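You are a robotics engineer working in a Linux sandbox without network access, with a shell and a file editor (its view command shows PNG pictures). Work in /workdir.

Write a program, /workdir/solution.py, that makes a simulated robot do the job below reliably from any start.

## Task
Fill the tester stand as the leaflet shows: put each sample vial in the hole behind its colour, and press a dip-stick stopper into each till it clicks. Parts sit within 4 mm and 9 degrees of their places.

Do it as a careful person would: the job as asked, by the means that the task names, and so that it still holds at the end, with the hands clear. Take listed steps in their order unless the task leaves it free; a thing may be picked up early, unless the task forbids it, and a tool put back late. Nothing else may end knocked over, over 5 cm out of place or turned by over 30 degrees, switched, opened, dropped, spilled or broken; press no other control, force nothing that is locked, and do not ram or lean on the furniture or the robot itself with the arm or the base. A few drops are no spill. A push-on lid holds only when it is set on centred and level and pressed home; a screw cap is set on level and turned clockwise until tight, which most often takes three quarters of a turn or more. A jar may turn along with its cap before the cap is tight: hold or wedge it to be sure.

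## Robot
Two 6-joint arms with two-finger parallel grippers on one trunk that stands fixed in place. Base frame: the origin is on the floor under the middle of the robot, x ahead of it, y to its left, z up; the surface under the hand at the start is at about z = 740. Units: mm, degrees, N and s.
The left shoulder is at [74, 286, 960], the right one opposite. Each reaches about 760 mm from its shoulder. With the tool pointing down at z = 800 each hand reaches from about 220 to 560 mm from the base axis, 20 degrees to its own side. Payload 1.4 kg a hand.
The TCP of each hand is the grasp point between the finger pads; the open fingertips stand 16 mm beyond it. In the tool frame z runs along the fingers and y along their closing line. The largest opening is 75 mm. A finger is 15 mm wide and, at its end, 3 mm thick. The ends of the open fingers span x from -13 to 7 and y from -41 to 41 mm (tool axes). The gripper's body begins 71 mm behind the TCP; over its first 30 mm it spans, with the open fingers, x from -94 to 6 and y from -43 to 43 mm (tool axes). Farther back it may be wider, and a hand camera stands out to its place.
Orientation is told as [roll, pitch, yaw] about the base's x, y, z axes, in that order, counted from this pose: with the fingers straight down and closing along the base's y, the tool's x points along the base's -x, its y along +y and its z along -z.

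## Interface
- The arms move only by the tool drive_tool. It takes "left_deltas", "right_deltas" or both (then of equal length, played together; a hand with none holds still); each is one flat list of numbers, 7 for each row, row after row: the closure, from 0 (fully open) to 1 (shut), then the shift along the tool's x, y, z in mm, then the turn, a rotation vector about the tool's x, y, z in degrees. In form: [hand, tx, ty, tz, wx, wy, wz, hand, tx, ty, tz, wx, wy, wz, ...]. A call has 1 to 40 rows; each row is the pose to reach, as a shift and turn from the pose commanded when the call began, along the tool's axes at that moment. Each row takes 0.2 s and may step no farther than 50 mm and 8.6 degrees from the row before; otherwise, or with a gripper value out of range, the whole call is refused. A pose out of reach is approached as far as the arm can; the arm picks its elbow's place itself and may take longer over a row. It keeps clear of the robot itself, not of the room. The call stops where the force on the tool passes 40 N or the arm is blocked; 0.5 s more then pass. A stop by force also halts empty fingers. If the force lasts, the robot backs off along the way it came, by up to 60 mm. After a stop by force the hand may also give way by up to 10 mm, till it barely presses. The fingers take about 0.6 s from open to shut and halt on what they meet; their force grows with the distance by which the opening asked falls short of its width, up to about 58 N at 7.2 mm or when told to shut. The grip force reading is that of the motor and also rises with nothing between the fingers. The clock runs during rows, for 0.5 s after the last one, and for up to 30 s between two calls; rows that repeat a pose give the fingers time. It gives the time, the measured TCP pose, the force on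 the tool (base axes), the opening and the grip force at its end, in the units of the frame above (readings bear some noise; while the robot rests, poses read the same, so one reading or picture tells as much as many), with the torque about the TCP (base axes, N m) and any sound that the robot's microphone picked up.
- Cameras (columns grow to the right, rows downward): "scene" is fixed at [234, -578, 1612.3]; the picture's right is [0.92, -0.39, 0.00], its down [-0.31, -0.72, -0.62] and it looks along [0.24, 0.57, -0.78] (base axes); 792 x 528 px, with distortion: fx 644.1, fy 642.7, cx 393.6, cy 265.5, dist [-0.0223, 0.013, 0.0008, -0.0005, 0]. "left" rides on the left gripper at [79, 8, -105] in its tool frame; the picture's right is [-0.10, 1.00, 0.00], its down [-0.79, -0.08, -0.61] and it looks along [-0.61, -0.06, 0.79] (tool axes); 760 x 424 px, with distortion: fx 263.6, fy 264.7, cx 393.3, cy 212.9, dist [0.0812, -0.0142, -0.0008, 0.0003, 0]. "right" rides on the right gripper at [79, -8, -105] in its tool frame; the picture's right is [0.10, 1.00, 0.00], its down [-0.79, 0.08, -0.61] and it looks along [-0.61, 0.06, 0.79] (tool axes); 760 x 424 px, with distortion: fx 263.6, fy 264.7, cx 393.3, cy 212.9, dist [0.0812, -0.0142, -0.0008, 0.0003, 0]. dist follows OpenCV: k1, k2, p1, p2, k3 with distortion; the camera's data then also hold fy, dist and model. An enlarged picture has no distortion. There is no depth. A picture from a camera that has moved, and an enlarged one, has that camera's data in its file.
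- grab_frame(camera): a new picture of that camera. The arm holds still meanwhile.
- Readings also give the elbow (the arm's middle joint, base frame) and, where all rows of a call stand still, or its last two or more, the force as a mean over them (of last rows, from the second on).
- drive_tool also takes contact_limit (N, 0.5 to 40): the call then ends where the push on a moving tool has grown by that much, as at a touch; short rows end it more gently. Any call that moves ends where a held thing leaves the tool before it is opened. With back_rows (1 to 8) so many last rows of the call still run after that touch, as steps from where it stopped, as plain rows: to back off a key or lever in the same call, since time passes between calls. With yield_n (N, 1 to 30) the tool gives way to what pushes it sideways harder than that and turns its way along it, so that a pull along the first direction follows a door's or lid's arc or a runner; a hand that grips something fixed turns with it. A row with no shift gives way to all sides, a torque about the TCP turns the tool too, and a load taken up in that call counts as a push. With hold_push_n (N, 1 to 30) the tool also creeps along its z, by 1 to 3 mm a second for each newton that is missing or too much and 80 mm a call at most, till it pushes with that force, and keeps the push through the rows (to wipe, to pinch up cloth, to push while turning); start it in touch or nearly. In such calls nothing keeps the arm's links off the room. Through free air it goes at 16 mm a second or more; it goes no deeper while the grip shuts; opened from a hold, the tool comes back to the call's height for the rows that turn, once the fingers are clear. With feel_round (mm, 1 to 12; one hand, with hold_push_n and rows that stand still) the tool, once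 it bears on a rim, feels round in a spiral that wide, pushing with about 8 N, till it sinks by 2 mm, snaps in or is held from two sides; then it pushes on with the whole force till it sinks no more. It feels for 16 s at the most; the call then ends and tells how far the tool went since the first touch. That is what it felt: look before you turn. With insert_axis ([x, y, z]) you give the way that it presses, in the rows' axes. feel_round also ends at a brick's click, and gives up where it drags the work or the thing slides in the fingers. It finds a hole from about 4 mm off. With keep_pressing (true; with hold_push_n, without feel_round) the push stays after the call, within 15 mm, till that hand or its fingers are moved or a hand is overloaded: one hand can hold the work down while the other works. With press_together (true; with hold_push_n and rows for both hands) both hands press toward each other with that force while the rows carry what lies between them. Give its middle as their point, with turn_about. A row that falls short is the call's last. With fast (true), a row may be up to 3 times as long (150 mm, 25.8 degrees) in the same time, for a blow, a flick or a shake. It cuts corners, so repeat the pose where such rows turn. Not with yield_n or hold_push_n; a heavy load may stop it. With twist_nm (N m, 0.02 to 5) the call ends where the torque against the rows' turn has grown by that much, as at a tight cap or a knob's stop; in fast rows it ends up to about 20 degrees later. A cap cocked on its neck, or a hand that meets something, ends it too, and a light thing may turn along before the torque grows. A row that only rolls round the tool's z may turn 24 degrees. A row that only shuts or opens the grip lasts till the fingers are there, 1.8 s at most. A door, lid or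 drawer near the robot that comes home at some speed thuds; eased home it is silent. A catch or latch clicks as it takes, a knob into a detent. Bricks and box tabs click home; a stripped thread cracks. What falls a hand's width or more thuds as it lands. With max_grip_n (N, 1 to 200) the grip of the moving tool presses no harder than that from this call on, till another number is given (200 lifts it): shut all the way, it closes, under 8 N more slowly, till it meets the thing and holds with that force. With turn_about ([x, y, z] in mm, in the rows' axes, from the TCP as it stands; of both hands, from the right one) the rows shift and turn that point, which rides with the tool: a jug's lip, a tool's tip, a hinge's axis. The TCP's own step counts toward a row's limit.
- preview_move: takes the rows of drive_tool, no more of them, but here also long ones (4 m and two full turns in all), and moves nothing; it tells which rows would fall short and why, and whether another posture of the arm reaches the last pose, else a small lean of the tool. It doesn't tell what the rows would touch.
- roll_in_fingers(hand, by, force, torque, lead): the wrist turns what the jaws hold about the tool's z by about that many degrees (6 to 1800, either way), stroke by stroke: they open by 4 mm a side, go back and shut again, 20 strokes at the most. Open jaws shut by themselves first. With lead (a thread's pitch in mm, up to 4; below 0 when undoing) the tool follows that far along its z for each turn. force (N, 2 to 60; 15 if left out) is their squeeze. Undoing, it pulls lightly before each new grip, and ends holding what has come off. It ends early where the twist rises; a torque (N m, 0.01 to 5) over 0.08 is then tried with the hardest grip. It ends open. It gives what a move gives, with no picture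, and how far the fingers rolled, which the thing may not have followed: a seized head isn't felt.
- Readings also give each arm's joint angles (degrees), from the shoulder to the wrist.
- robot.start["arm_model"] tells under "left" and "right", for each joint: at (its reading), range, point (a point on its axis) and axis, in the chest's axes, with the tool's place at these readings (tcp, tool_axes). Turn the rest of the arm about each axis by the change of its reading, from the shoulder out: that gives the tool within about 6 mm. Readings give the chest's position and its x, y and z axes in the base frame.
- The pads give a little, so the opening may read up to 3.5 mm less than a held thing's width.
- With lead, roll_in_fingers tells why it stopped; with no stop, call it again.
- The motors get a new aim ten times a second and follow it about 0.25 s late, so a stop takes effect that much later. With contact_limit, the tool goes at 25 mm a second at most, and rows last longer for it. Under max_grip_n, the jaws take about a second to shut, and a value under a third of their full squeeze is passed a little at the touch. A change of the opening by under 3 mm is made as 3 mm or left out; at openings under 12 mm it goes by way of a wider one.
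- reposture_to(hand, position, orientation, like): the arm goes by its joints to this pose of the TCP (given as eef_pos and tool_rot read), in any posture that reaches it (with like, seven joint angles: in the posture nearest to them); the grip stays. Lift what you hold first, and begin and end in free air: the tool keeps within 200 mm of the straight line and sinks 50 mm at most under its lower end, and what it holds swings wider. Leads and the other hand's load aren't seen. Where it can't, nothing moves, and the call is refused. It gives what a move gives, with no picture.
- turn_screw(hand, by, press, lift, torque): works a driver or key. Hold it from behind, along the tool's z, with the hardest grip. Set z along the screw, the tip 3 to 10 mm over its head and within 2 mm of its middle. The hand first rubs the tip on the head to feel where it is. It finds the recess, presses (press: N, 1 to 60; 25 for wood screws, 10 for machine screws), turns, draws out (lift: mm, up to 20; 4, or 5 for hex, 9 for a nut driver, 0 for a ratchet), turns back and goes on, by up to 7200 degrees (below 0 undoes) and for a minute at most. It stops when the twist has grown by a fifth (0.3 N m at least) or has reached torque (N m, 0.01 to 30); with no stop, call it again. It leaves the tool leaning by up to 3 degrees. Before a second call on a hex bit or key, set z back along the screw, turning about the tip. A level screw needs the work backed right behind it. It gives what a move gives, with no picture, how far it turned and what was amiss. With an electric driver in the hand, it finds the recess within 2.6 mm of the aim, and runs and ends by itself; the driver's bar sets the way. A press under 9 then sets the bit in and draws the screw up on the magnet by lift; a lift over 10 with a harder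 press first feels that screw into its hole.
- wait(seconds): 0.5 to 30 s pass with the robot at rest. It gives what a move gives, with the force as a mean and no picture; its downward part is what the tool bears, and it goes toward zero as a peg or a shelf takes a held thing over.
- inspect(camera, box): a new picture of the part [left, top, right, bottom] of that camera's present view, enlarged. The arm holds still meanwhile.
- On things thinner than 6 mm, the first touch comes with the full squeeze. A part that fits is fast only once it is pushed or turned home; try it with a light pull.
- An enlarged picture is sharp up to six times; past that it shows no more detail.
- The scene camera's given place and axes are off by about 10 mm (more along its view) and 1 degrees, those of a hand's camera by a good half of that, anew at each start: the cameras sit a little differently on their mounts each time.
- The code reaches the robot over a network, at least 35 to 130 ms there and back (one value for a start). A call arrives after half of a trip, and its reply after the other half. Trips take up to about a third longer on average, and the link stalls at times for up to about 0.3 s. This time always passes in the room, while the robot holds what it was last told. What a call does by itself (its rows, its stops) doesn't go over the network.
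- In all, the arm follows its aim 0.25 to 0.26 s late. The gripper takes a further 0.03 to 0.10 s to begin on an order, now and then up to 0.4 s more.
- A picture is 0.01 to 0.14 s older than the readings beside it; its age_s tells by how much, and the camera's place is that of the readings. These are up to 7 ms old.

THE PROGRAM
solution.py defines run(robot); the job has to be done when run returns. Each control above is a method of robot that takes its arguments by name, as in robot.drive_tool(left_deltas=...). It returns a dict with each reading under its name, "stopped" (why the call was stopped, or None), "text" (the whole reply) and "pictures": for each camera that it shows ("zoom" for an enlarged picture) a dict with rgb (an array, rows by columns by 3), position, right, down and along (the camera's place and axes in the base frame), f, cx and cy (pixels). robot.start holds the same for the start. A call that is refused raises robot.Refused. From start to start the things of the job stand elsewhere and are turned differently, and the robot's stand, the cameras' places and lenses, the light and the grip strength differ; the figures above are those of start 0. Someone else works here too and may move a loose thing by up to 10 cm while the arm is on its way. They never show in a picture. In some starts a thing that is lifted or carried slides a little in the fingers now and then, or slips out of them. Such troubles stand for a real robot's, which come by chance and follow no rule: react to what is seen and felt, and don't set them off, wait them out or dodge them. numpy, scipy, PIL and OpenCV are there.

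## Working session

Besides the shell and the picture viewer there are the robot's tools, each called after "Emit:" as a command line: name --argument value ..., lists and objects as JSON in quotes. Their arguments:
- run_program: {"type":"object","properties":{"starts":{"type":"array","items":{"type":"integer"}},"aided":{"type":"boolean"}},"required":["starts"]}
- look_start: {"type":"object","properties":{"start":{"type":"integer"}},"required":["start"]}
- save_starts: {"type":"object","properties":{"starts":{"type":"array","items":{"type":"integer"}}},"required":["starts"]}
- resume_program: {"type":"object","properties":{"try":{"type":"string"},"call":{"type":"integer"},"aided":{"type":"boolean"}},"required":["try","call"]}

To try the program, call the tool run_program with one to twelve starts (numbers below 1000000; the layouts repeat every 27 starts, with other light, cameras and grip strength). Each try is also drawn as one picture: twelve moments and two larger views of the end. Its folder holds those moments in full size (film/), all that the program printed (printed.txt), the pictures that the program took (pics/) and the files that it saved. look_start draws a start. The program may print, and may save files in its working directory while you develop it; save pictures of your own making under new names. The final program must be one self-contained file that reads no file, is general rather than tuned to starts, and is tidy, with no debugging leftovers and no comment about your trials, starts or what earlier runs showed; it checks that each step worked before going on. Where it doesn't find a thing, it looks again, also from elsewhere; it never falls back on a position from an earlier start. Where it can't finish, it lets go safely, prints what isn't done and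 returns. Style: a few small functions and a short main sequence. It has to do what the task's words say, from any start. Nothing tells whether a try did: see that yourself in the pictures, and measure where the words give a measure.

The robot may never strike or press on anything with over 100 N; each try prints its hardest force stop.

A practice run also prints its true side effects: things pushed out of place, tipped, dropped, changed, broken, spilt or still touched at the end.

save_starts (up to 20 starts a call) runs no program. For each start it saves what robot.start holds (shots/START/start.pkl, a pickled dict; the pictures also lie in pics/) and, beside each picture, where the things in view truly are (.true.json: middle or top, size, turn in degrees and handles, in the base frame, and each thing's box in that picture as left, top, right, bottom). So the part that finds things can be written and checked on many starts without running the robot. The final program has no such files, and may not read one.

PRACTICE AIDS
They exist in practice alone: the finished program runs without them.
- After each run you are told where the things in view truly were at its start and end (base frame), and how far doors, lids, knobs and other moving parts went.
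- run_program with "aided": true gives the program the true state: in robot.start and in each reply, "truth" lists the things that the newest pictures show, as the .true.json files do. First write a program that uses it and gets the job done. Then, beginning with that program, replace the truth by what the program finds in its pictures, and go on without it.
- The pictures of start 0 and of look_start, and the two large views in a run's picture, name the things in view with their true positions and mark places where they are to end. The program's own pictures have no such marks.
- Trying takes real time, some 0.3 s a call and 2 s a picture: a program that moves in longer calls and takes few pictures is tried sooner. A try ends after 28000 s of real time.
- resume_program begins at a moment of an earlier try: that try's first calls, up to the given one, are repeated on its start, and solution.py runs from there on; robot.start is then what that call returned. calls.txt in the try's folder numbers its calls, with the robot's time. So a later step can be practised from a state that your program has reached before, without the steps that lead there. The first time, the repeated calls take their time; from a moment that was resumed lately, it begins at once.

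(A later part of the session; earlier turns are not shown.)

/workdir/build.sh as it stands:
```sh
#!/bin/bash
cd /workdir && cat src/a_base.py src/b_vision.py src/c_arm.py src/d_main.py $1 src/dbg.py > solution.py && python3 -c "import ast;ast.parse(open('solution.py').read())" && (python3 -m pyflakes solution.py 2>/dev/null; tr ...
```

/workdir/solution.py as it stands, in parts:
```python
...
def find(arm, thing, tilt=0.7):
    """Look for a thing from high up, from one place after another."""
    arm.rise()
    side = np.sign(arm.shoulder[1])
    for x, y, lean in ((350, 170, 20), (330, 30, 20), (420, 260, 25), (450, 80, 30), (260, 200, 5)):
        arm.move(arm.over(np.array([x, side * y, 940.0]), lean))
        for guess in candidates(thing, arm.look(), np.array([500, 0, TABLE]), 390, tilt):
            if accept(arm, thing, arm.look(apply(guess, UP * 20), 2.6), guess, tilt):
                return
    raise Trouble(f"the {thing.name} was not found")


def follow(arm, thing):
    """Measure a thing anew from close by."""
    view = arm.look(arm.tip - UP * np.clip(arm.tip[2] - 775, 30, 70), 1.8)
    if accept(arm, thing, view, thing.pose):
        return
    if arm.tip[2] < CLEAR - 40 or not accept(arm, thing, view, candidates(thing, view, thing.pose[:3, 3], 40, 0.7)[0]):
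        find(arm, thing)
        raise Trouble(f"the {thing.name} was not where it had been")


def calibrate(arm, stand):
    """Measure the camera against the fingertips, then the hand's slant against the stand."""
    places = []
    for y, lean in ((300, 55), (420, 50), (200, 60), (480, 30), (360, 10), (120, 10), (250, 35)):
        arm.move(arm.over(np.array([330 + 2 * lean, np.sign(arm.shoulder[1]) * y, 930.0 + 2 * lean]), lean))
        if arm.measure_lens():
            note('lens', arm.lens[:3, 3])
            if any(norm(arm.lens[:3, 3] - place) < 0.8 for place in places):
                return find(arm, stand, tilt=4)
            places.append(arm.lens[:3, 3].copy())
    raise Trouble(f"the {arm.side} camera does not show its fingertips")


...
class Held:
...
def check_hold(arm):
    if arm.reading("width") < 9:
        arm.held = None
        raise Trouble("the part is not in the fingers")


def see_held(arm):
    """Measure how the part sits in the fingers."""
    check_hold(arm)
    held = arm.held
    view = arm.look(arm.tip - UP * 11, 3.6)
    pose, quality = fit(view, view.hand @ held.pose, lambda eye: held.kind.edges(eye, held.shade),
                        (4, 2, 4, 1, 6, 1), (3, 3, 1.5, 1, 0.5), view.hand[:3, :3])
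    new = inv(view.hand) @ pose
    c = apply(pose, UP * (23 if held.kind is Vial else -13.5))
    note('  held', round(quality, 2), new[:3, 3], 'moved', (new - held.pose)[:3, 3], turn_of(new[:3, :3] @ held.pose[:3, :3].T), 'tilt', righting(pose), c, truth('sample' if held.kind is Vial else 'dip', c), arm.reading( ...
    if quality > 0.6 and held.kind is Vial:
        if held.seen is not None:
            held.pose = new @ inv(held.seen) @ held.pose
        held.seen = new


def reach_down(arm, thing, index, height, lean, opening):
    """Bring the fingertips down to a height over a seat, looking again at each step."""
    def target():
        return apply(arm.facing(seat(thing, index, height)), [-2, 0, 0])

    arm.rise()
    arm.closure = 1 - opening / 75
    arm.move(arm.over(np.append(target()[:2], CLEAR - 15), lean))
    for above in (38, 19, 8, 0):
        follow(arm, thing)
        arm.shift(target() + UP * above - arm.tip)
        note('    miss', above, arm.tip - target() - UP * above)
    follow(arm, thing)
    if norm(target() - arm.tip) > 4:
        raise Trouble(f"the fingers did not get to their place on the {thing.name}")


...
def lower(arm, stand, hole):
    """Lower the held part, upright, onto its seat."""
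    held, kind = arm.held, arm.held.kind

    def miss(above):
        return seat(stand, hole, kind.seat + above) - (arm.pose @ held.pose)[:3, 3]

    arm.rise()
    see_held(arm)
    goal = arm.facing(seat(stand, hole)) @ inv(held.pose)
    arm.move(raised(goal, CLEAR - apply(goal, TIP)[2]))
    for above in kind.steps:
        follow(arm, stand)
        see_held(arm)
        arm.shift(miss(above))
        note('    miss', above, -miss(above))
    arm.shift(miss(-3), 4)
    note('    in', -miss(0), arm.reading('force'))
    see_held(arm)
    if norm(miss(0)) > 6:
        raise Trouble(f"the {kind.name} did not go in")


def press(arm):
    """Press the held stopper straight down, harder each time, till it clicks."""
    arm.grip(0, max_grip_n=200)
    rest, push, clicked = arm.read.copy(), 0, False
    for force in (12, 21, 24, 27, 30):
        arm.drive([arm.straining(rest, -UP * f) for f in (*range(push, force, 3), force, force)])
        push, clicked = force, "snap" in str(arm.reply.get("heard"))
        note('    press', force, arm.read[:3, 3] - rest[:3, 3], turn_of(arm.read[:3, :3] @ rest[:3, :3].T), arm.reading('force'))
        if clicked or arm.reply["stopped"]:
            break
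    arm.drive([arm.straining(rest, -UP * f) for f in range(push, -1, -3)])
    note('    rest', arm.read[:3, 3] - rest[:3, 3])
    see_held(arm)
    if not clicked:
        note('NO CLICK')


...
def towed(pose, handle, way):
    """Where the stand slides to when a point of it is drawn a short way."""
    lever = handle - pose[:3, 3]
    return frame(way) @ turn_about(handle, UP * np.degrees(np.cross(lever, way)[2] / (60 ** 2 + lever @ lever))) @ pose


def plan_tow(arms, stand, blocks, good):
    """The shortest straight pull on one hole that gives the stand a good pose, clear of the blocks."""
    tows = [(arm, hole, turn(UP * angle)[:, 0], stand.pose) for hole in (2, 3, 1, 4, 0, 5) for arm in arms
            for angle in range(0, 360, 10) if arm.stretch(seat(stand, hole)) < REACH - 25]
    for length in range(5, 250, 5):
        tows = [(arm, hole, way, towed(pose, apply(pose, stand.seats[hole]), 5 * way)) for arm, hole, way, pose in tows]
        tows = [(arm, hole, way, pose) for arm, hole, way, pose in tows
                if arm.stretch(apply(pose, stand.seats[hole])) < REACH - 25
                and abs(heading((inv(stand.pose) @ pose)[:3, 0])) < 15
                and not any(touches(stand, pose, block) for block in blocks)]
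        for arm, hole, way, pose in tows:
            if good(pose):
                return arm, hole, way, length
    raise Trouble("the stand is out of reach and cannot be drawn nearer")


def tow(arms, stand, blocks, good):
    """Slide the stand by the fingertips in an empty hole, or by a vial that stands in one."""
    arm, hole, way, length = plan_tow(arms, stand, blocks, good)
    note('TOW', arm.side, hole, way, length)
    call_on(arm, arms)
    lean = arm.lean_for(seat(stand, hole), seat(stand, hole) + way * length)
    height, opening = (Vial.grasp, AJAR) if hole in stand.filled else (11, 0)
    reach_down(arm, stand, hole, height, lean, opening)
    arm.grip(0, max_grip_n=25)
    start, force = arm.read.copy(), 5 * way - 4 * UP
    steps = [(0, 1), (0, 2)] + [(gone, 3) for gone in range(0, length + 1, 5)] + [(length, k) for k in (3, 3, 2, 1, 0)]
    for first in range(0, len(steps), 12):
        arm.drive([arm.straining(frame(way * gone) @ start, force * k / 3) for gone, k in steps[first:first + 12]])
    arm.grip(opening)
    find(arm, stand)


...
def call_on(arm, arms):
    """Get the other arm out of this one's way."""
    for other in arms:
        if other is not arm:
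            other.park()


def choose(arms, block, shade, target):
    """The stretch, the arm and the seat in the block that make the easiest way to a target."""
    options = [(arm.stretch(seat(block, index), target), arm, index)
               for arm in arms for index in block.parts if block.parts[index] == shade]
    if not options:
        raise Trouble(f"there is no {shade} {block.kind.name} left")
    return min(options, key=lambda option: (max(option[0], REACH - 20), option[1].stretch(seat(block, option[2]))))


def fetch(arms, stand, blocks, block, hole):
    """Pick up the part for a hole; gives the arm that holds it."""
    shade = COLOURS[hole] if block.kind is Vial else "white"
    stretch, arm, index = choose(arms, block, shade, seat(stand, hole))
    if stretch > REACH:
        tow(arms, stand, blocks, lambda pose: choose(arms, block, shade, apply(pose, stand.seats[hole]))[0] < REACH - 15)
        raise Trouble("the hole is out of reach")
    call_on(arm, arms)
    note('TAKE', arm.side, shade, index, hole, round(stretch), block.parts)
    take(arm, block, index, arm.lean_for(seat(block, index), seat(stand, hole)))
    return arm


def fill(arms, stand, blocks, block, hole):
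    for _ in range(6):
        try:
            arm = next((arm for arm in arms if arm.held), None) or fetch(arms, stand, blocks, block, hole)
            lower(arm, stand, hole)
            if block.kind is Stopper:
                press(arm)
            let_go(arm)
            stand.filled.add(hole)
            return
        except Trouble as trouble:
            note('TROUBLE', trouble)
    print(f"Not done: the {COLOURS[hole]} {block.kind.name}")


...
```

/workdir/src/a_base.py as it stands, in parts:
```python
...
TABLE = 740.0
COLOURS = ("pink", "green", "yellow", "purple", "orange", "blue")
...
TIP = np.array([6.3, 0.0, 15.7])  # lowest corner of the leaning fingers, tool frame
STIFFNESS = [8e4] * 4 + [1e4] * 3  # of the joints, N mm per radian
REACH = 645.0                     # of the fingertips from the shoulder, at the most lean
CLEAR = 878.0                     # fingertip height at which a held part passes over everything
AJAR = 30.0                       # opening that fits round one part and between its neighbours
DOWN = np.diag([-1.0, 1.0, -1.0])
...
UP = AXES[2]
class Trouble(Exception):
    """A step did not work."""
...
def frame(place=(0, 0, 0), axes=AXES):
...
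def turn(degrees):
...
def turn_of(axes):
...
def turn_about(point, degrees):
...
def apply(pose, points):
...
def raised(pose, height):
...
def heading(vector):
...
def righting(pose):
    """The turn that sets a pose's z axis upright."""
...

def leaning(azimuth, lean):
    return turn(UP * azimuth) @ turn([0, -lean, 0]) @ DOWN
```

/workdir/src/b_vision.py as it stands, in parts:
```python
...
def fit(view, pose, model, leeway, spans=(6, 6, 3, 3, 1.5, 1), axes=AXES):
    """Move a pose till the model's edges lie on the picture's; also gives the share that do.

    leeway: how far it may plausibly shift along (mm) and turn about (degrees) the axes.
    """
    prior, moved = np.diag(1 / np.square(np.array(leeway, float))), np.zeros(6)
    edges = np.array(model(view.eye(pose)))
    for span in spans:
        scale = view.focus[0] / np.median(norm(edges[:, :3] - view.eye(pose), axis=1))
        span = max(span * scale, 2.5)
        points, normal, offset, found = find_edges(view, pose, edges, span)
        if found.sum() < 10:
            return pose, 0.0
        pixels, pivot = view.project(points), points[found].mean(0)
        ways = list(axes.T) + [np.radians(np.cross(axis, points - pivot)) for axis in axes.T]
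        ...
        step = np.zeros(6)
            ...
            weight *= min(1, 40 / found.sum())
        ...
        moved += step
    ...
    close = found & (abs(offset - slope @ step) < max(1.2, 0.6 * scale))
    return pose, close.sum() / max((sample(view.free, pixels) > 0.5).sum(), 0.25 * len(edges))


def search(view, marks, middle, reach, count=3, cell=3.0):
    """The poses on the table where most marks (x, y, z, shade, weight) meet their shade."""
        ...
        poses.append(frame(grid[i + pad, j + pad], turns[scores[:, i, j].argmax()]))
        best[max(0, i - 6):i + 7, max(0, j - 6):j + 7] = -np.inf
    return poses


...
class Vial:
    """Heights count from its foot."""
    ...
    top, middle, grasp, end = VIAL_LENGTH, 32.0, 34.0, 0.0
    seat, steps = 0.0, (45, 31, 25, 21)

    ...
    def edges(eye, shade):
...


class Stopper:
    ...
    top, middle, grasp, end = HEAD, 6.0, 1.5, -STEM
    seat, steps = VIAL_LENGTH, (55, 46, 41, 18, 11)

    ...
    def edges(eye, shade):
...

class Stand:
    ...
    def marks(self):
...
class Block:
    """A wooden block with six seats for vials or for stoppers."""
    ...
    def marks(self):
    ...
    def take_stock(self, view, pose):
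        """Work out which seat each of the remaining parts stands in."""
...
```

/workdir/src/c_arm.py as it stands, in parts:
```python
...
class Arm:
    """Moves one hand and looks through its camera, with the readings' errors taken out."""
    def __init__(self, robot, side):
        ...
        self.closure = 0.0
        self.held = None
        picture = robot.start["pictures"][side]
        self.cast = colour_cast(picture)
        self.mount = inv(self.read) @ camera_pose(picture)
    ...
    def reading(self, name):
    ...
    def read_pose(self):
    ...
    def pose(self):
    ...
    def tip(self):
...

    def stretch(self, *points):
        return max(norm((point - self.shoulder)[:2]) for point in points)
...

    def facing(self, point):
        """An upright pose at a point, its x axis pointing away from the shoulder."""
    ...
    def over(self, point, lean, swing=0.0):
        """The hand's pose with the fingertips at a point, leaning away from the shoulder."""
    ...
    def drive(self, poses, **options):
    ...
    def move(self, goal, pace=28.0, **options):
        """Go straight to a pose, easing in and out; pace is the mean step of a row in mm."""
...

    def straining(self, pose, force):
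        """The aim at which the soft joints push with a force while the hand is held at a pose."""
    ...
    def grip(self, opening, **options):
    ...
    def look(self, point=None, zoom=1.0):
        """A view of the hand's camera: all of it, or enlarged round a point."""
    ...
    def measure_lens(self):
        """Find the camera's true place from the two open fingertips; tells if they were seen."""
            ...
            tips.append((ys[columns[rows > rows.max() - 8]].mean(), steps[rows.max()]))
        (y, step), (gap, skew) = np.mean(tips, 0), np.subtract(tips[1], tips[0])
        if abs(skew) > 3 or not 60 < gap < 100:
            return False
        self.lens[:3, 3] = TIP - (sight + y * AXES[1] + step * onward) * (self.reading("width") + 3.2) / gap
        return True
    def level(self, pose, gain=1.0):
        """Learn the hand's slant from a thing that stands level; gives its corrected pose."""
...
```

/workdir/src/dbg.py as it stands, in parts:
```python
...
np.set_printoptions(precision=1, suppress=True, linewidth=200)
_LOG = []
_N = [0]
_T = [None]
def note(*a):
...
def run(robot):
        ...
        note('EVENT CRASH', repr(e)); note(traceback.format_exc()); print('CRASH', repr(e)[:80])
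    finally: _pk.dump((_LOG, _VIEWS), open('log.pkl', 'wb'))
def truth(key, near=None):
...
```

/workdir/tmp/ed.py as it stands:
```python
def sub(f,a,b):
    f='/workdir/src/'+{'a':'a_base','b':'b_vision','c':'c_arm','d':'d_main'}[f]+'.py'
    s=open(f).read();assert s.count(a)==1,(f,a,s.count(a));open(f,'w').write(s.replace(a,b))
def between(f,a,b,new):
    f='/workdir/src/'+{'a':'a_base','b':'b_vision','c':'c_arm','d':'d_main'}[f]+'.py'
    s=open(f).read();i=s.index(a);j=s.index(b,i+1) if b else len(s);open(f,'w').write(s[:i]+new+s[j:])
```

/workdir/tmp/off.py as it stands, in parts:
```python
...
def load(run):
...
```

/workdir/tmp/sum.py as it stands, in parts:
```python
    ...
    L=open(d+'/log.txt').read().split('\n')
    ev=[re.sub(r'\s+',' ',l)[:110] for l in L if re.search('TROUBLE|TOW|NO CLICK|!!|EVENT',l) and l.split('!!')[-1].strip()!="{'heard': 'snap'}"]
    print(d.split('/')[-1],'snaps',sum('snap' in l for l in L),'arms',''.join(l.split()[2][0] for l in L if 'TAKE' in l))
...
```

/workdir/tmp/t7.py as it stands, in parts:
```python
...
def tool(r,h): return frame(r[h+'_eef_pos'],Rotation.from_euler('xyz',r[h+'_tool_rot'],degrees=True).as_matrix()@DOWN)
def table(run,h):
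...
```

View /workdir/tmp/a.png

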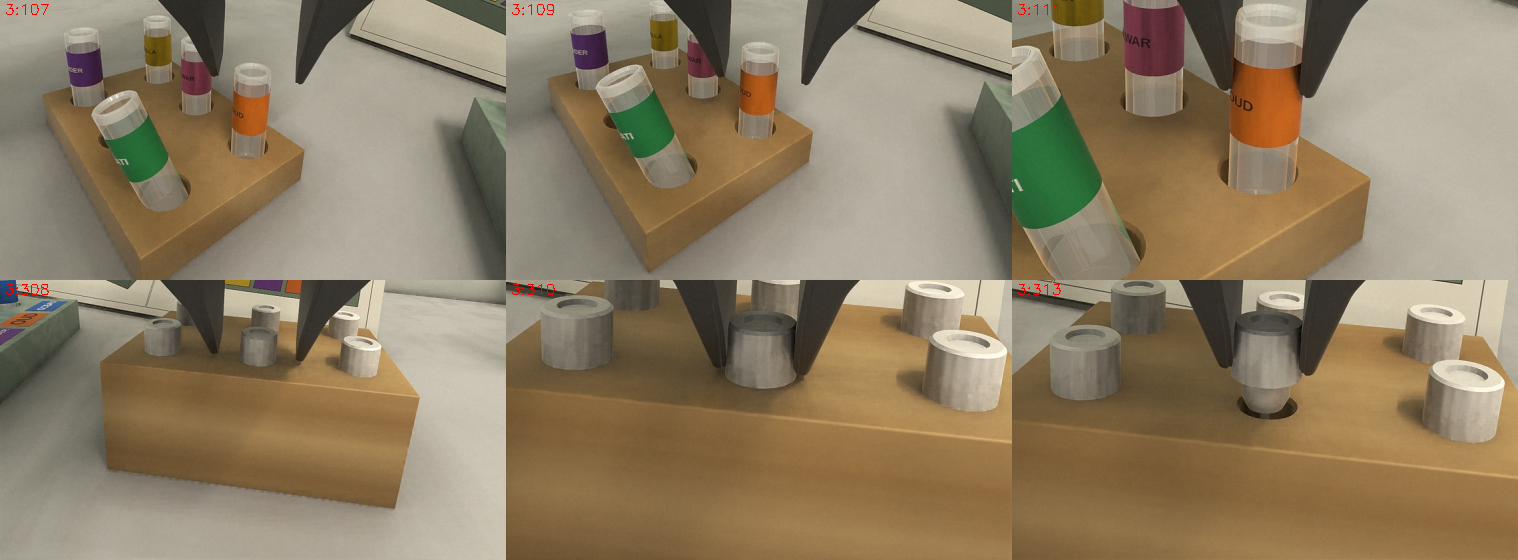

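```bash
cd /workdir && cat > tmp/t8.py <<'EOF'
import sys;sys.path.insert(0,'tmp')
from t7 import *
for n,da,dq,lag,e in table('012_start3','right'):
    if 33<n<62: print(n,e)
F,log,V=load('012_start3')
print(log[36][3]['text'][:900])
print({k:v for k,v in log[36][3].items() if k.startswith('right')})
import collections
C=collections.Counter()
for d in glob.glob('/workdir/runs/012_*'):
    for n,k,kw,r in load(d.split('/')[-1])[1]: C.update(r.keys())
print(C)
EOF
python3 tmp/t8.py
```

```text
34 [0.2 1.  2. ]
36 [-0.7  0.3 -6.3]
38 [-1.  -0.1 -0.3]
40 [ 1.7  1.2 -1.2]
45 [ 0.1 -1.2  0.8]
49 [-6.   1.6  3.8]
51 [-2.3 -0.9  0.5]
56 [-5.2 -2.4  1.4]
60 [-6.   1.  -0.1]
3.64 times; it has an f, cx and cy of its own
{}
Counter({'stopped': 4324, 'text': 4324, 'truth': 4324, 'clock': 1875, 'left_eef_pos': 1875, 'left_tool_rot': 1875, 'left_force': 1875, 'left_torque': 1875, 'left_width': 1875, 'left_grip_force': 1875, 'left_joint angles': 1875, 'left_elbow': 1875, 'right_eef_pos': 1875, 'right_tool_rot': 1875, 'right_force': 1875, 'right_torque': 1875, 'right_width': 1875, 'right_grip_force': 1875, 'right_joint angles': 1875, 'right_elbow': 1875, 'chest position': 1875, 'chest axes': 1875, "left joints allow a turn about the tool's z of": 1378, "right joints allow a turn about the tool's z of": 497, '1.88 times; it has an f, cx and cy of its own': 388, '3.63 times; it has an f, cx and cy of its own': 326, 'taken': 301, '1.86 times; it has an f, cx and cy of its own': 228, 'left_mean force': 223, 'right_mean force': 223, '1.87 times; it has an f, cx and cy of its own': 185, 'stops so far': 178, '3.64 times; it has an f, cx and cy of its own': 160, '3.65 times; it has an f, cx and cy of its own': 157, '2.62 times; it has an f, cx and cy of its own': 156, '2.63 times; it has an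 f, cx and cy of its own': 132, '2.64 times; it has an f, cx and cy of its own': 130, '1.85 times; it has an f, cx and cy of its own': 73, '3.62 times; it has an f, cx and cy of its own': 52, '2.66 times; it has an f, cx and cy of its own': 42, '2.65 times; it has an f, cx and cy of its own': 39, 'left hand out of reach, approached as far as the arm can': 30, '2.67 times; it has an f, cx and cy of its own': 27, '2.61 times; it has an f, cx and cy of its own': 17, 'heard': 17, '2.68 times; it has an f, cx and cy of its own': 11, '2.60 times; it has an f, cx and cy of its own': 9, '1.84 times; it has an f, cx and cy of its own': 7, '2.69 times; it has an f, cx and cy of its own': 5, 'stopped in row 5 (right hand)': 4, 'right hand out of reach, approached as far as the arm can': 4, '2.70 times; it has an f, cx and cy of its own': 4, 'stopped in row 5 (left hand)': 2, 'stopped in row 4 (left hand)': 1, 'stopped in row 3 (right hand)': 1})
```

```bash
cd /workdir && cat > tmp/t8.py <<'EOF'
import sys;sys.path.insert(0,'tmp')
from t7 import *
k0=0
for d in sorted(glob.glob('/workdir/runs/012_*')):
    seen=set()
    for n,k,kw,r in load(d.split('/')[-1])[1]:
        for a in r:
            if 'out of reach' in a:
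                h=a.split()[0];T=tool(r,h);tip=apply(T,TIP);key=round(tip[0]/20)
                if key in seen: continue
                seen.add(key)
                print(d[-7:],n,r[a] if k0<1 else r[a][:70],r[h+'_joint angles'][1:5],round(norm(tip[:2]-[60,300 if h=='left' else -300])),round(tip[2]),round(np.degrees(np.arccos(-T[2,2]))));k0+=1
EOF
python3 tmp/t8.py
```

```text
start10 57 row 11 (row 11: the arm is stretched; short by 6.0 mm and 0.0 degrees) [70.8, 0.0, 15.9, 53.0] 637 893 40
start10 79 row 11 (row 11: the arm is stretched; short by 5.0 mm and 0.0 degrees) [69.9, 0.0, 20.4, 51.8] 631 877 38
start10 353 row 8 (row 8: the arm can't take that pose from this posture; short by [68.2, 0.0, 16.2, 75.5] 544 884 20
start10 376 row 2 (row 2: the arm can't take that pose from this posture; short by [69.8, 0.0, 16.2, 71.2] 561 873 23
start10 390 row 18 (row 18: the arm would meet the robot's body; short by 30.0 mm  [-42.8, 0.0, 147.5, 64.7] 114 888 19
start10 400 row 6 (row 6: the arm would meet the robot's body; short by 8.0 mm and [-49.0, 0.0, 149.2, 62.6] 114 891 23
start10 428 row 5 (row 5: the arm would meet the robot's body; short by 25.0 mm an [-41.5, 0.0, 147.0, 54.8] 148 894 25
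start10 440 row 5 (row 5: the arm would meet the robot's body; short by 15.0 mm an [17.8, 0.0, 108.4, 38.5] 358 855 18
start10 445 row 7 (row 7: the arm can't take that pose from this posture; short by [71.3, 0.0, 18.7, 81.2] 507 844 9
start10 637 row 9 (row 9: the arm would meet the robot's body; short by 3.0 mm and [-40.4, 0.0, 139.6, 74.2] 93 920 8
_start3 49 row 11 (row 11: the arm is stretched; short by 5.0 mm and 0.0 degrees) [69.2, 0.0, 19.6, 55.4] 620 882 36
_start3 82 row 10 (row 10: the arm can't take that pose from this posture; short  [67.3, 0.0, 21.4, 58.7] 602 884 33
_start9 42 row 6 (row 6: the arm is stretched; short by 11.0 mm and 1.0 degrees) [69.9, 0.0, 19.7, 57.0] 612 871 33
_start9 135 row 3 (row 3: the arm is stretched; short by 12.0 mm and 0.0 degrees) [70.1, 0.0, 16.2, 53.1] 637 898 41
_start9 177 row 6 (row 6: the arm can't take that pose from this posture; short by [72.4, 0.0, 14.3, 76.4] 539 855 17
_start9 434 row 9 (row 9: the arm can't take that pose from this posture; short by [68.0, 0.0, 17.6, 78.0] 528 878 16
```

```bash
cd /workdir && cat > tmp/e4.py <<'EOF'
def run(robot):
    L=Arm(robot,'left');L.grip(0)
    p=L.shoulder+turn(UP*8)@[600,0,0]
    for lean in (38,44,48,52,58):
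        p[2]=810;L.move(L.over(p,lean))
        for z in (770,750,735,720):
            p[2]=z;L.move(L.over(p,lean),5)
            if L.tip[2]>z+17:break
        note(lean,z,L.tip,round(np.degrees(np.arccos(-L.pose[2,2])),1),L.reading('force'))
    for lean,d,rep in ((41,630,0),(41,630,1),(44,650,0)):
        p=L.shoulder+turn(UP*8)@[d,0,0]
        p[2]=790;L.move(L.over(p,lean));p[2]=728;L.move(L.over(p,lean),5)
        rest=L.read.copy()
        if rep:
            L.drive([L.straining(rest,-UP*f) for f in np.arange(3,28,3)]);note('one',L.reading('force'),L.read[:3,3]-rest[:3,3]);f=27
        else:
          for f in range(3,31,3):
            L.drive([L.straining(rest,-UP*f)])
            if f>14:note(lean,f,L.reading('force'),L.read[:3,3]-rest[:3,3],round(norm((L.aim-L.read)[:3,3])))
            if L.reply['stopped'] or 'out of reach' in L.reply['text']:break
        if 'out of reach' in L.reply['text']:return
        if not L.reply['stopped']: L.drive([L.straining(rest,-UP*f) for f in range(f,-1,-3)])
    p[2]=850;L.move(L.over(p,lean))
EOF
./build.sh tmp/e4.py
```

```text
(no output)
```

Emit:
run_program --starts '[20]' --aided true

```text
start 20: the program ran to its end; ended at 72 s after 39 calls; force stops 1, the hardest at 40 N; side effects: none; picture: runs/014_start20/film.png
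truly, at the start (base frame, mm): marble tester stand middle [530.0, 13.0, 753.0], turned -109.0 degrees; pink sample vial middle [398.0, 152.0, 768.0], turned -62.0 degrees; green sample vial middle [382.0, 100.0, 768.0], turned -62.0 degrees; yellow sample vial middle [380.0, 185.0, 768.0], turned -62.0 degrees; purple sample vial middle [346.0, 167.0, 768.0], turned -62.0 degrees; orange sample vial middle [416.0, 118.0, 768.0], turned -62.0 degrees; blue sample vial middle [364.0, 134.0, 768.0], turned -62.0 degrees; dip-stick stopper middle [530.0, -158.0, 772.0], turned -77.0 degrees; dip-stick stopper middle [538.0, -195.0, 772.0], turned -77.0 degrees; dip-stick stopper middle [534.0, -256.0, 772.0], turned 33.0 degrees; dip-stick stopper middle [567.0, -149.0, 772.0], turned -77.0 degrees; dip-stick stopper middle [576.0, -186.0, 772.0], turned -77.0 degrees; dip-stick stopper middle [584.0, -224.0, 772.0], turned -77.0 degrees; vial block middle [381.0, 143.0, 748.0], turned -62.0 degrees; yellow roll-on bottle middle [445.0, -460.0, 773.0], turned -90.0 degrees; purple roll-on bottle middle [445.0, -404.0, 773.0], turned -90.0 degrees
truly, at the end (base frame, mm): marble tester stand middle [530.0, 13.0, 753.0], turned -109.0 degrees; pink sample vial middle [398.0, 152.0, 768.0], turned -62.0 degrees; green sample vial middle [382.0, 100.0, 768.0], turned -62.0 degrees; yellow sample vial middle [380.0, 185.0, 768.0], turned -62.0 degrees; purple sample vial middle [346.0, 167.0, 768.0], turned -62.0 degrees; orange sample vial middle [416.0, 118.0, 768.0], turned -62.0 degrees; blue sample vial middle [364.0, 134.0, 768.0], turned -62.0 degrees; dip-stick stopper middle [530.0, -158.0, 772.0], turned -77.0 degrees; dip-stick stopper middle [538.0,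 -195.0, 772.0], turned -77.0 degrees; dip-stick stopper middle [534.0, -256.0, 772.0], turned 33.0 degrees; dip-stick stopper middle [567.0, -149.0, 772.0], turned -77.0 degrees; dip-stick stopper middle [576.0, -186.0, 772.0], turned -77.0 degrees; dip-stick stopper middle [584.0, -224.0, 772.0], turned -77.0 degrees; yellow roll-on bottle middle [445.0, -460.0, 773.0], turned -90.0 degrees; purple roll-on bottle middle [445.0, -404.0, 773.0], turned -90.0 degrees; blue roll-on bottle middle [445.0, -348.0, 773.0], turned -90.0 degrees
CRASH Refused('row 1 steps farther than a row can; nothing moved')
```

```bash
cd /workdir && cut -c1-200 runs/014_start20/log.txt
```

```text
[6] 38 720 [655.5 383.7 744.7] 38.2 [-6.5 -2.1  8.6]
[11] 44 720 [654.9 382.9 745.2] 44.1 [-12.6  -2.   11.9]
[16] 48 720 [656.5 383.6 746.1] 48.6 [-12.1  -0.9  11.6]
[21]    !! {'stopped': 'stopped in row 5 (left hand): the force on the tool passed its limit at 40 N (the readings are from after the stop); the commanded pose is now the measured one'}
[21] 52 720 [659.4 384.5 748.9] 53.1 [-0.2 -0.6 -0.1]
[26] 58 720 [654.8 384.6 746.3] 57.6 [-17.   -2.3  19.3]
[33]    !! {'stopped': 'stopped in row 1 (left hand): the arm was blocked (hand on something outside); the commanded pose is now the measured one'}
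[33] 41 15 [-3.  -1.8 -0.3] [6.4 0.3 5.4] 0
[36]    !! {'stopped': 'stopped in row 9 (left hand): the arm was blocked (hand on something outside); the commanded pose is now the measured one'}
[36] one [-5.9 -1.3  1.7] [12.3  1.6 14.6]
[39] EVENT CRASH Refused('row 1 steps farther than a row can; nothing moved')
[39] Traceback (most recent call last):
  File "solution.py", line 878, in run
    try: _run(_Spy(robot))
         ~~~~^^^^^^^^^^^^^
  File "solution.py", line 842, in run
    L.drive([L.straining(rest,-UP*f)])
    ~~~~~~~^^^^^^^^^^^^^^^^^^^^^^^^^^^
  File "solution.py", line 465, in drive
    self.reply = self.robot.drive_tool(**{f"{self.side}_deltas": [float(x) for x in rows]}, **options)
                 ~~~~~~~~~~~~~~~~~~~~~^^^^^^^^^^^^^^^^^^^^^^^^^^^^^^^^^^^^^^^^^^^^^^^^^^^^^^^^^^^^^^^^
  File "solution.py", line 862, in f
    r = getattr(s._r, k)(**kw)
           ~~~~~~~~~~~~^^
Refused: row 1 steps farther than a row can; nothing moved
```

```bash
cd /workdir && python3 - <<'EOF'
import json,glob,numpy as np,cv2
for s in range(30):
    th=json.load(open(f'/workdir/shots/{s}/pics/000_scene.true.json'))['things']
    for key in ('dip','sample'):
        y=[t['yaw'] for t in th if key in t['name']]
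        if len(set(y))>1: print(s,[(t['centre'],t['yaw'],t['tilt'],t['box'] if 'box' in t else 0) for t in th if key in t['name']])
im=cv2.imread('shots/20/pics/000_scene.png');r=cv2.imread('shots/20/pics/000_right.png')
th=json.load(open(f'/workdir/shots/20/pics/000_scene.true.json'))['things']
b=np.array([t['box'] for t in th if 'dip' in t['name']]);c=b.mean(0);x,y=int((c[0]+c[2])/2),int((c[1]+c[3])/2)
cv2.imwrite('tmp/a.png',np.hstack([cv2.resize(im[y-70:y+70,x-90:x+90],(545,424),interpolation=cv2.INTER_CUBIC),r[::-1,::-1]]))
EOF
```

```text
20 [([530.0, -158.0, 772.0], -77.0, 0, [441, 278, 447, 285]), ([538.0, -195.0, 772.0], -77.0, 0, [451, 289, 457, 296]), ([534.0, -256.0, 772.0], 33.0, 11, [460, 311, 466, 321]), ([567.0, -149.0, 772.0], -77.0, 0, [454, 271, 459, 278]), ([576.0, -186.0, 772.0], -77.0, 0, [463, 281, 469, 289]), ([584.0, -224.0, 772.0], -77.0, 0, [473, 292, 479, 299])]
```

View /workdir/tmp/a.png

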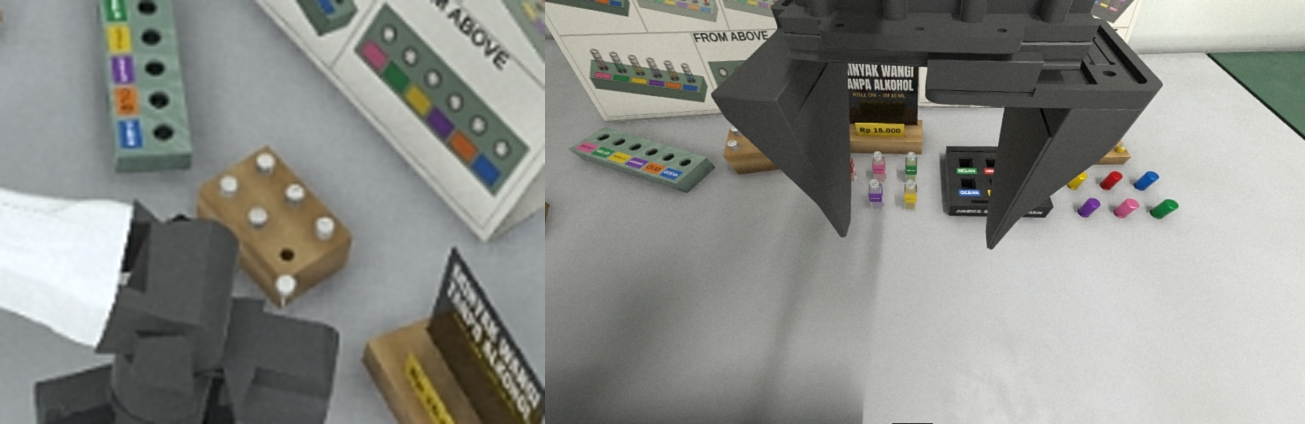

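```bash
cd /workdir && python3 - <<'EOF'
exec(open('tmp/ed.py').read())
sub('a','''REACH = 645.0                     # of the fingertips from the shoulder, at the most lean
''','''WRIST = np.array([-44.0, 0.0, -240.0])
MOST_LEAN = 44.0                  # beyond it the hand's camera comes too low
''')
sub('b','count=3, cell','count=5, cell')
sub('b','best[max(0, i - 6):i + 7, max(0, j - 6):j + 7]','best[max(0, i - 12):i + 13, max(0, j - 12):j + 13]')
sub('b','0.25 * len(edges))','min(60, 0.5 * len(edges)))')
sub('b','(45, 31, 25, 21)','(56, 35, 26)')
sub('b','(55, 46, 41, 18, 11)','(59, 46, 16)')
between('c','    def stretch(','    def straining(','''    def stretch(self, point):
        return norm((point - self.shoulder)[:2])

    def reaches(self, pose):
        wrist = apply(pose @ inv(self.slant), WRIST)
        return np.hypot(self.stretch(wrist) - 20, wrist[2] - self.shoulder[2]) < 498

    def lean_for(self, *points):
        """The least lean of the hand with which it can work over all these points."""
        point, lean = np.append(max(points, key=self.stretch)[:2], 835), 25
        while lean < 60 and not self.reaches(self.over(point, lean)):
            lean += 1
        return lean

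    def facing(self, point):
        """An upright pose at a point, its x axis pointing away from the shoulder."""
        return frame(point, turn(UP * heading(point - self.shoulder)))

    def over(self, point, lean):
        """The hand's pose with the fingertips at a point, leaning away from the shoulder."""
        return self.facing(point) @ frame(axes=turn([0, -lean, 0]) @ DOWN) @ frame(-TIP)

    def drive(self, poses, **options):
        """Send the hand through poses as they are read, a row or more to each."""
        path = []
        for start, end in zip([self.aim] + poses, poses):
            count = 1 + int(max(np.divide(gap(start, end), (45, 8))))
            path += [between(start, end, (k + 1) / count) for k in range(count)]
        while path:
            steps = [inv(self.aim) @ pose for pose in path[:40]]
            rows = [float(x) for step in steps for x in (self.closure, *step[:3, 3], *turn_of(step[:3, :3]))]
            self.reply = self.robot.drive_tool(**{f"{self.side}_deltas": rows}, **options)
            self.read, self.aim, path = self.read_pose(), path[:40][-1], path[40:]
            if self.reply["stopped"] or "out of reach" in self.reply["text"]:
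                self.aim, path = self.read, []

    def move(self, goal, pace=28.0):
        """Go straight to a pose, easing in and out; pace is the mean step of a row in mm."""
        tip = apply(goal, TIP)
        for _ in range(15):
            if not self.reaches(goal):
                goal = turn_about(tip, -self.facing(tip)[:3, 1]) @ goal
        goal = frame(self.trim) @ goal @ inv(self.slant)
        way, twist = gap(self.aim, goal)
        count = 1 + int(max(way / pace, twist / 5, np.sqrt(way) / 2))
        shares = [s * s * (3 - 2 * s) for s in np.arange(1, count + 1) / count] + [1]
        self.drive([between(self.aim, goal, share) for share in shares])

    def ease(self, goal):
        """Go slowly to a pose in free air, and learn what the soft joints fall short by."""
        self.move(goal, 12)
        self.trim = 0.9 * self.trim + 0.3 * np.clip(apply(goal, TIP) - self.tip, -4, 4)

    def rise(self):
        for height in (CLEAR - 38, CLEAR):
            if self.tip[2] < height - 14:
                self.move(raised(self.pose, height - self.tip[2]), 10)

    def park(self):
        self.rise()
        rest = self.shoulder + [230, self.shoulder[1] / 4, -10]
        if norm(self.tip - rest) > 40:
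            self.move(self.over(rest, 5))

''')
sub('c','''        self.held = None
''','''        self.held = None
        self.trim = np.zeros(3)
''')
between('a','def leaning(',None,'''def gap(start, end):
    """The shift (mm) and the turn (degrees) from one pose to another."""
    return norm(end[:3, 3] - start[:3, 3]), norm(turn_of(end[:3, :3] @ start[:3, :3].T))


def between(start, end, share):
    axes = turn(share * turn_of(end[:3, :3] @ start[:3, :3].T)) @ start[:3, :3]
    return frame(start[:3, 3] + share * (end[:3, 3] - start[:3, 3]), axes)


''')
sub('c','(y, step), (gap, skew) =','(y, step), (apart, skew) =')
sub('c','not 60 < gap < 100','not 60 < apart < 100')
sub('c','+ 3.2) / gap','+ 3.2) / apart')
EOF
cat > src/d_main.py <<'EOF'
# ---------------------------------------------------------------- finding things

def seat(thing, index, height=0.0):
    return apply(thing.pose, thing.seats[index] + UP * height)


def match(thing, view, pose, tilt=1.0):
    """Fit a thing from a rough guess; gives its pose and the share of its edges that bear it out."""
    if isinstance(thing, Block) and thing.pose is not None and pose[:3, 0] @ thing.pose[:3, 0] < 0:
        pose = pose @ frame(axes=turn(UP * 180))
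    for _ in range(2):
        if isinstance(thing, Block):
            thing.take_stock(view, pose)
        pose, quality = fit(view, pose, thing.edges, (30, 30, 15, tilt, tilt, 10))
    return pose, quality


def guesses(thing, view, middle, reach):
    fits = [match(thing, view, guess) for guess in search(view, thing.marks(), middle, reach)]
    return [pose for pose, quality in sorted(fits, key=lambda found: -found[1])]


def lookouts(arm):
    """Take the hand from one high place to the next, and give the view from each."""
    arm.rise()
    for out, inward, lean in ((310, 30, 28), (330, 52, 30), (330, 5, 28), (430, 30, 28), (240, 35, 10)):
        place = arm.shoulder + turn(-UP * inward * np.sign(arm.shoulder[1])) @ [out, 0, 0]
        arm.move(arm.over(place, lean))
        yield arm.look()


def find(arm, thing, tilt=1.0):
    for view in lookouts(arm):
        for guess in guesses(thing, view, np.array([400, 0, TABLE]), 400)[:3]:
            pose, quality = match(thing, arm.look(apply(guess, UP * 20), 2.8), guess, tilt)
            note('  find', arm.side, thing.name, round(quality, 2), pose[:3, 3], (pose - guess)[:3, 3], righting(pose), round(heading(pose[:3, 0]), 1))
            if quality > 0.78:
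                thing.pose = arm.level(pose)
                return
    raise Trouble(f"the {thing.name} was not found")


def follow(arm, thing):
    """Measure a thing anew from close by."""
    view = arm.look(arm.tip - UP * np.clip(arm.tip[2] - 775, 30, 70), 1.8)
    if arm.tip[2] > CLEAR - 15:
        pose, quality = match(thing, view, thing.pose)
        if quality < 0.78:
            pose, quality = match(thing, view, guesses(thing, view, thing.pose[:3, 3], 40)[0])
        good = quality > 0.7 and gap(pose, thing.pose)[1] < 15
    else:
        pose, quality = fit(view, thing.pose, thing.edges, (10, 10, 5, 0.5, 0.5, 1))
        good = quality > 0.55 and gap(pose, thing.pose)[0] < 12
    note('  fit', arm.side, thing.name, round(quality, 2), pose[:3, 3], (pose - thing.pose)[:3, 3], righting(pose), round(heading(pose[:3, 0]), 1), 'tip', arm.tip)
    if not good:
        find(arm, thing)
        raise Trouble(f"the {thing.name} was not where it had been")
    thing.pose = arm.level(pose)


def calibrate(arm, stand):
    """Measure the camera against the fingertips, then the hand's slant against the stand."""
    places = []
    for y, lean in ((300, 55), (420, 50), (200, 60), (480, 30), (360, 10), (120, 10), (250, 35)):
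        arm.move(arm.over(np.array([330 + 2 * lean, np.sign(arm.shoulder[1]) * y, 930.0 + 2 * lean]), lean))
        if arm.measure_lens():
            note('lens', arm.lens[:3, 3])
            if any(norm(arm.lens[:3, 3] - place) < 0.8 for place in places):
                return find(arm, stand, tilt=4)
            places.append(arm.lens[:3, 3].copy())
    raise Trouble(f"the {arm.side} camera does not show its fingertips")


# ---------------------------------------------------------------- handling one part

class Held:
    def __init__(self, kind, shade, pose):
        self.kind, self.shade, self.pose, self.seen = kind, shade, pose, None


def check_hold(arm):
    if arm.reading("width") < 9:
        arm.held = None
        raise Trouble("the part is not in the fingers")


def see_held(arm):
    """Measure how the part sits in the fingers."""
    check_hold(arm)
    held = arm.held
    view = arm.look(arm.tip - UP * 11, 3.6)
    pose, quality = fit(view, view.hand @ held.pose, lambda eye: held.kind.edges(eye, held.shade),
                        (4, 2, 4, 1, 6, 1), (3, 3, 1.5, 1, 0.5), view.hand[:3, :3])
    new = inv(view.hand) @ pose
    c = apply(pose, UP * (23 if held.kind is Vial else -13.5))
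    _HELD.append((view.n, held.kind.name, held.shade, held.pose, new, quality))
    note('  held', round(quality, 2), new[:3, 3], 'moved', (new - held.pose)[:3, 3], turn_of(new[:3, :3] @ held.pose[:3, :3].T), 'tilt', righting(pose), c, truth('sample' if held.kind is Vial else 'dip', c), arm.reading('width'))
    if quality > 0.6 and held.kind is Vial:
        if held.seen is not None:
            held.pose = new @ inv(held.seen) @ held.pose
        held.seen = new


def descend(arm, thing, goal, steps):
    """Come down by steps over the pose that goal() gives, looking again at each."""
    arm.rise()
    tip = apply(goal(), TIP)
    arm.move(frame(UP * (CLEAR - tip[2]) - 70 * arm.facing(tip)[:3, 0]) @ goal())
    for above in (None, *steps):
        if above is not None:
            arm.ease(raised(goal(), above))
            note('    miss', above, (inv(arm.facing(apply(raised(goal(), above), TIP))) @ frame(arm.tip))[:3, 3], arm.trim)
        if arm.held:
            see_held(arm)
        follow(arm, thing)


def reach_down(arm, thing, index, height, lean, opening):
    """Bring the fingertips to a height over a seat."""
    def goal():
        return arm.over(apply(arm.facing(seat(thing, index, height)), [-2, 0, 0]), lean)

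    arm.rise()
    arm.closure = 1 - opening / 75
    descend(arm, thing, goal, (36, 20, 8, 0))
    for _ in range(5):
        if norm(apply(goal(), TIP) - arm.tip) > 1.8:
            arm.ease(goal())
    if norm(apply(goal(), TIP) - arm.tip) > 4:
        raise Trouble(f"the fingers did not get to their place on the {thing.name}")


def take(arm, block, index, lean):
    reach_down(arm, block, index, block.kind.grasp, lean, AJAR)
    arm.grip(0, max_grip_n=25)
    pose = inv(arm.pose) @ arm.facing(seat(block, index))
    note('grasp', pose[:3, 3], apply(inv(pose), TIP))
    pose[1, 3] = 0
    arm.held = Held(block.kind, block.parts[index], pose)
    see_held(arm)
    del block.parts[index]
    arm.rise()
    see_held(arm)


def lower(arm, stand, hole):
    """Lower the held part, upright, onto its seat; work it to and fro if it lands on the rim."""
    kind = arm.held.kind

    def goal():
        return arm.facing(seat(stand, hole, kind.seat)) @ frame([-0.7, 0, 0]) @ inv(arm.held.pose)

    descend(arm, stand, goal, kind.steps)
    outward = arm.facing(arm.tip)[:3, 0]
    for sway in (0, 5, 8):
        if sway:
            middle = frame(-4 * outward - 9 * UP) @ arm.read
            arm.drive([frame(outward * sway * k) @ middle for k in (0, -0.5, -1, -1, 0, 1, 1, 0)])
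        arm.move(frame(-outward - 2 * UP) @ goal(), 4)
        miss = (inv(arm.facing(apply(goal(), TIP))) @ frame(arm.tip))[:3, 3]
        note('    in' if not sway else 'EVENT sway', miss, arm.reading('force'))
        check_hold(arm)
        if norm(miss[:2]) < 6 and miss[2] < 6:
            return
    raise Trouble(f"the {kind.name} did not go in")


def press(arm):
    """Press the held stopper straight down, harder each time, till it clicks."""
    arm.grip(0, max_grip_n=200)
    for force in (22, 25, 28, 31):
        rest = arm.read
        arm.drive([arm.straining(arm.read, -UP * push) for push in np.interp(range(21), (0, 9, 10, 20), (0, force, force, 0))])
        note('    press' if force == 22 else 'EVENT press', force, arm.read[:3, 3] - rest[:3, 3], arm.reading('force'))
        if "snap" in str(arm.reply.get("heard")):
            return see_held(arm)
    note('NO CLICK')


def let_go(arm):
    arm.grip(AJAR)
    arm.held = None
    arm.rise()


# ---------------------------------------------------------------- bringing the stand within reach

def touches(thing, pose, other, room=10):
    boxes = [(tuple(p[:2, 3]), (t.size[0] + room, t.size[1] + room), heading(p[:3, 0]))
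             for t, p in ((thing, pose), (other, other.pose))]
    return cv2.rotatedRectangleIntersection(*boxes)[0] != cv2.INTERSECT_NONE


def towed(pose, handle, way):
    """Where the stand slides to when a point of it is drawn a short way."""
    lever = handle - pose[:3, 3]
    return frame(way) @ turn_about(handle, UP * np.degrees(np.cross(lever, way)[2] / (60 ** 2 + lever @ lever))) @ pose


def plan_tow(arms, stand, blocks, good):
    """The shortest straight pull on one hole that gives the stand a good pose, clear of the blocks."""
    tows = [(arm, hole, turn(UP * angle)[:, 0], stand.pose) for hole in (2, 3, 1, 4, 0, 5) for arm in arms
            for angle in range(0, 360, 10) if arm.spare(seat(stand, hole)) > 20]
    for length in range(5, 250, 5):
        tows = [(arm, hole, way, towed(pose, apply(pose, stand.seats[hole]), 5 * way)) for arm, hole, way, pose in tows]
        tows = [(arm, hole, way, pose) for arm, hole, way, pose in tows
                if arm.spare(apply(pose, stand.seats[hole])) > 20 and gap(stand.pose, pose)[1] < 15
                and not any(touches(stand, pose, block) for block in blocks)]
        for arm, hole, way, pose in tows:
            if good(pose):
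                return arm, hole, way, length
    raise Trouble("the stand is out of reach and cannot be drawn nearer")


def tow(arms, stand, blocks, good):
    """Slide the stand by the fingertips in an empty hole, or by a vial that stands in one."""
    arm, hole, way, length = plan_tow(arms, stand, blocks, good)
    note('TOW', arm.side, hole, way, length)
    call_on(arm, arms)
    lean = arm.lean_for(seat(stand, hole), seat(stand, hole) + way * length)
    height, opening = (Vial.grasp, AJAR) if hole in stand.filled else (12, 0)
    reach_down(arm, stand, hole, height, lean, opening)
    arm.grip(0, max_grip_n=25)
    steps = [(0, 1), (0, 2)] + [(gone, 3) for gone in range(0, length + 6, 5)] + [(length, 2), (length, 1)]
    arm.drive([arm.straining(frame(way * gone) @ arm.read, (5 * way - 4 * UP) * k / 3) for gone, k in steps])
    arm.move(arm.pose)
    arm.grip(opening)
    find(arm, stand)


# ---------------------------------------------------------------- the job

def call_on(arm, arms):
    """Get the other arm out of this one's way."""
    for other in arms:
        if other is not arm:
            other.park()


def choose(arms, block, shade, target):
    """The reach to spare, the arm and the seat in the block that make the easiest way to a target."""
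    options = [(arm.spare(seat(block, index), target), arm, index)
               for arm in arms for index in block.parts if block.parts[index] == shade]
    if not options:
        raise Trouble(f"there is no {shade} {block.kind.name} left")
    return max(options, key=lambda option: (min(option[0], 10), option[1].spare(seat(block, option[2]))))


def fetch(arms, stand, blocks, block, hole):
    """Pick up the part for a hole; gives the arm that holds it."""
    def spare(pose):
        return choose(arms, block, shade, apply(pose, stand.seats[hole]))[0]

    shade = COLOURS[hole] if block.kind is Vial else "white"
    if spare(stand.pose) < 0:
        tow(arms, stand, blocks, lambda pose: spare(pose) > 15)
    if spare(stand.pose) < -10:
        raise Trouble("the hole is out of reach")
    _, arm, index = choose(arms, block, shade, seat(stand, hole))
    call_on(arm, arms)
    note('TAKE', arm.side, shade, index, hole, arm.lean_for(seat(block, index), seat(stand, hole)), block.parts)
    take(arm, block, index, arm.lean_for(seat(block, index), seat(stand, hole)))
    return arm


def fill(arms, stand, blocks, block, hole):
    for _ in range(6):
        try:
            arm = next((arm for arm in arms if arm.held), None) or fetch(arms, stand, blocks, block, hole)
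            lower(arm, stand, hole)
            if block.kind is Stopper:
                press(arm)
            let_go(arm)
            stand.filled.add(hole)
            return
        except Trouble as trouble:
            note('TROUBLE', trouble)
    print(f"Not done: the {COLOURS[hole]} {block.kind.name}")
    assert not any(arm.held for arm in arms)


def run(robot):
    arms = left, right = Arm(robot, "left"), Arm(robot, "right")
    stand = Stand()
    blocks = vials, stoppers = Block(Vial, 16, 5, COLOURS), Block(Stopper, 46, 46, ["white"] * 6)
    for arm, block in ((right, stoppers), (left, vials)):
        call_on(arm, arms)
        calibrate(arm, stand)
        find(arm, block)
    for arm, block in ((left, vials), (right, stoppers)):
        for hole in sorted(range(6), key=lambda hole: -arm.stretch(seat(stand, hole))):
            if block is vials or hole in stand.filled:
                fill(arms, stand, blocks, block, hole)
    for arm in arms:
        arm.park()
EOF
python3 - <<'EOF'
exec(open('/workdir/tmp/ed.py').read())
between('c','    def reaches(','    def facing(','''    def slack(self, pose):
        """How much farther the arm could stretch with the hand at this pose."""
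        wrist = apply(pose @ inv(self.slant), WRIST)
        return 498 - np.hypot(self.stretch(wrist) - 20, wrist[2] - self.shoulder[2])

    def spare(self, *points, lean=MOST_LEAN):
        """The reach to spare when working over the farthest of some points."""
        return self.slack(self.over(np.append(max(points, key=self.stretch)[:2], 835), lean))

    def lean_for(self, *points):
        """The least lean of the hand with which it can work over all these points."""
        return next((lean for lean in range(25, 48) if self.spare(*points, lean=lean) > 0), 48)

''')
sub('c','if not self.reaches(goal):','if self.slack(goal) < -3:')
s=open('/workdir/src/dbg.py').read().replace("_LOG = []","_LOG = []\n_HELD = []").replace("finally: _pk","finally: _pk.dump(_HELD, open('held.pkl', 'wb')); _pk");open('/workdir/src/dbg.py','w').write(s)
EOF
./build.sh
```

```text
(no output)
```

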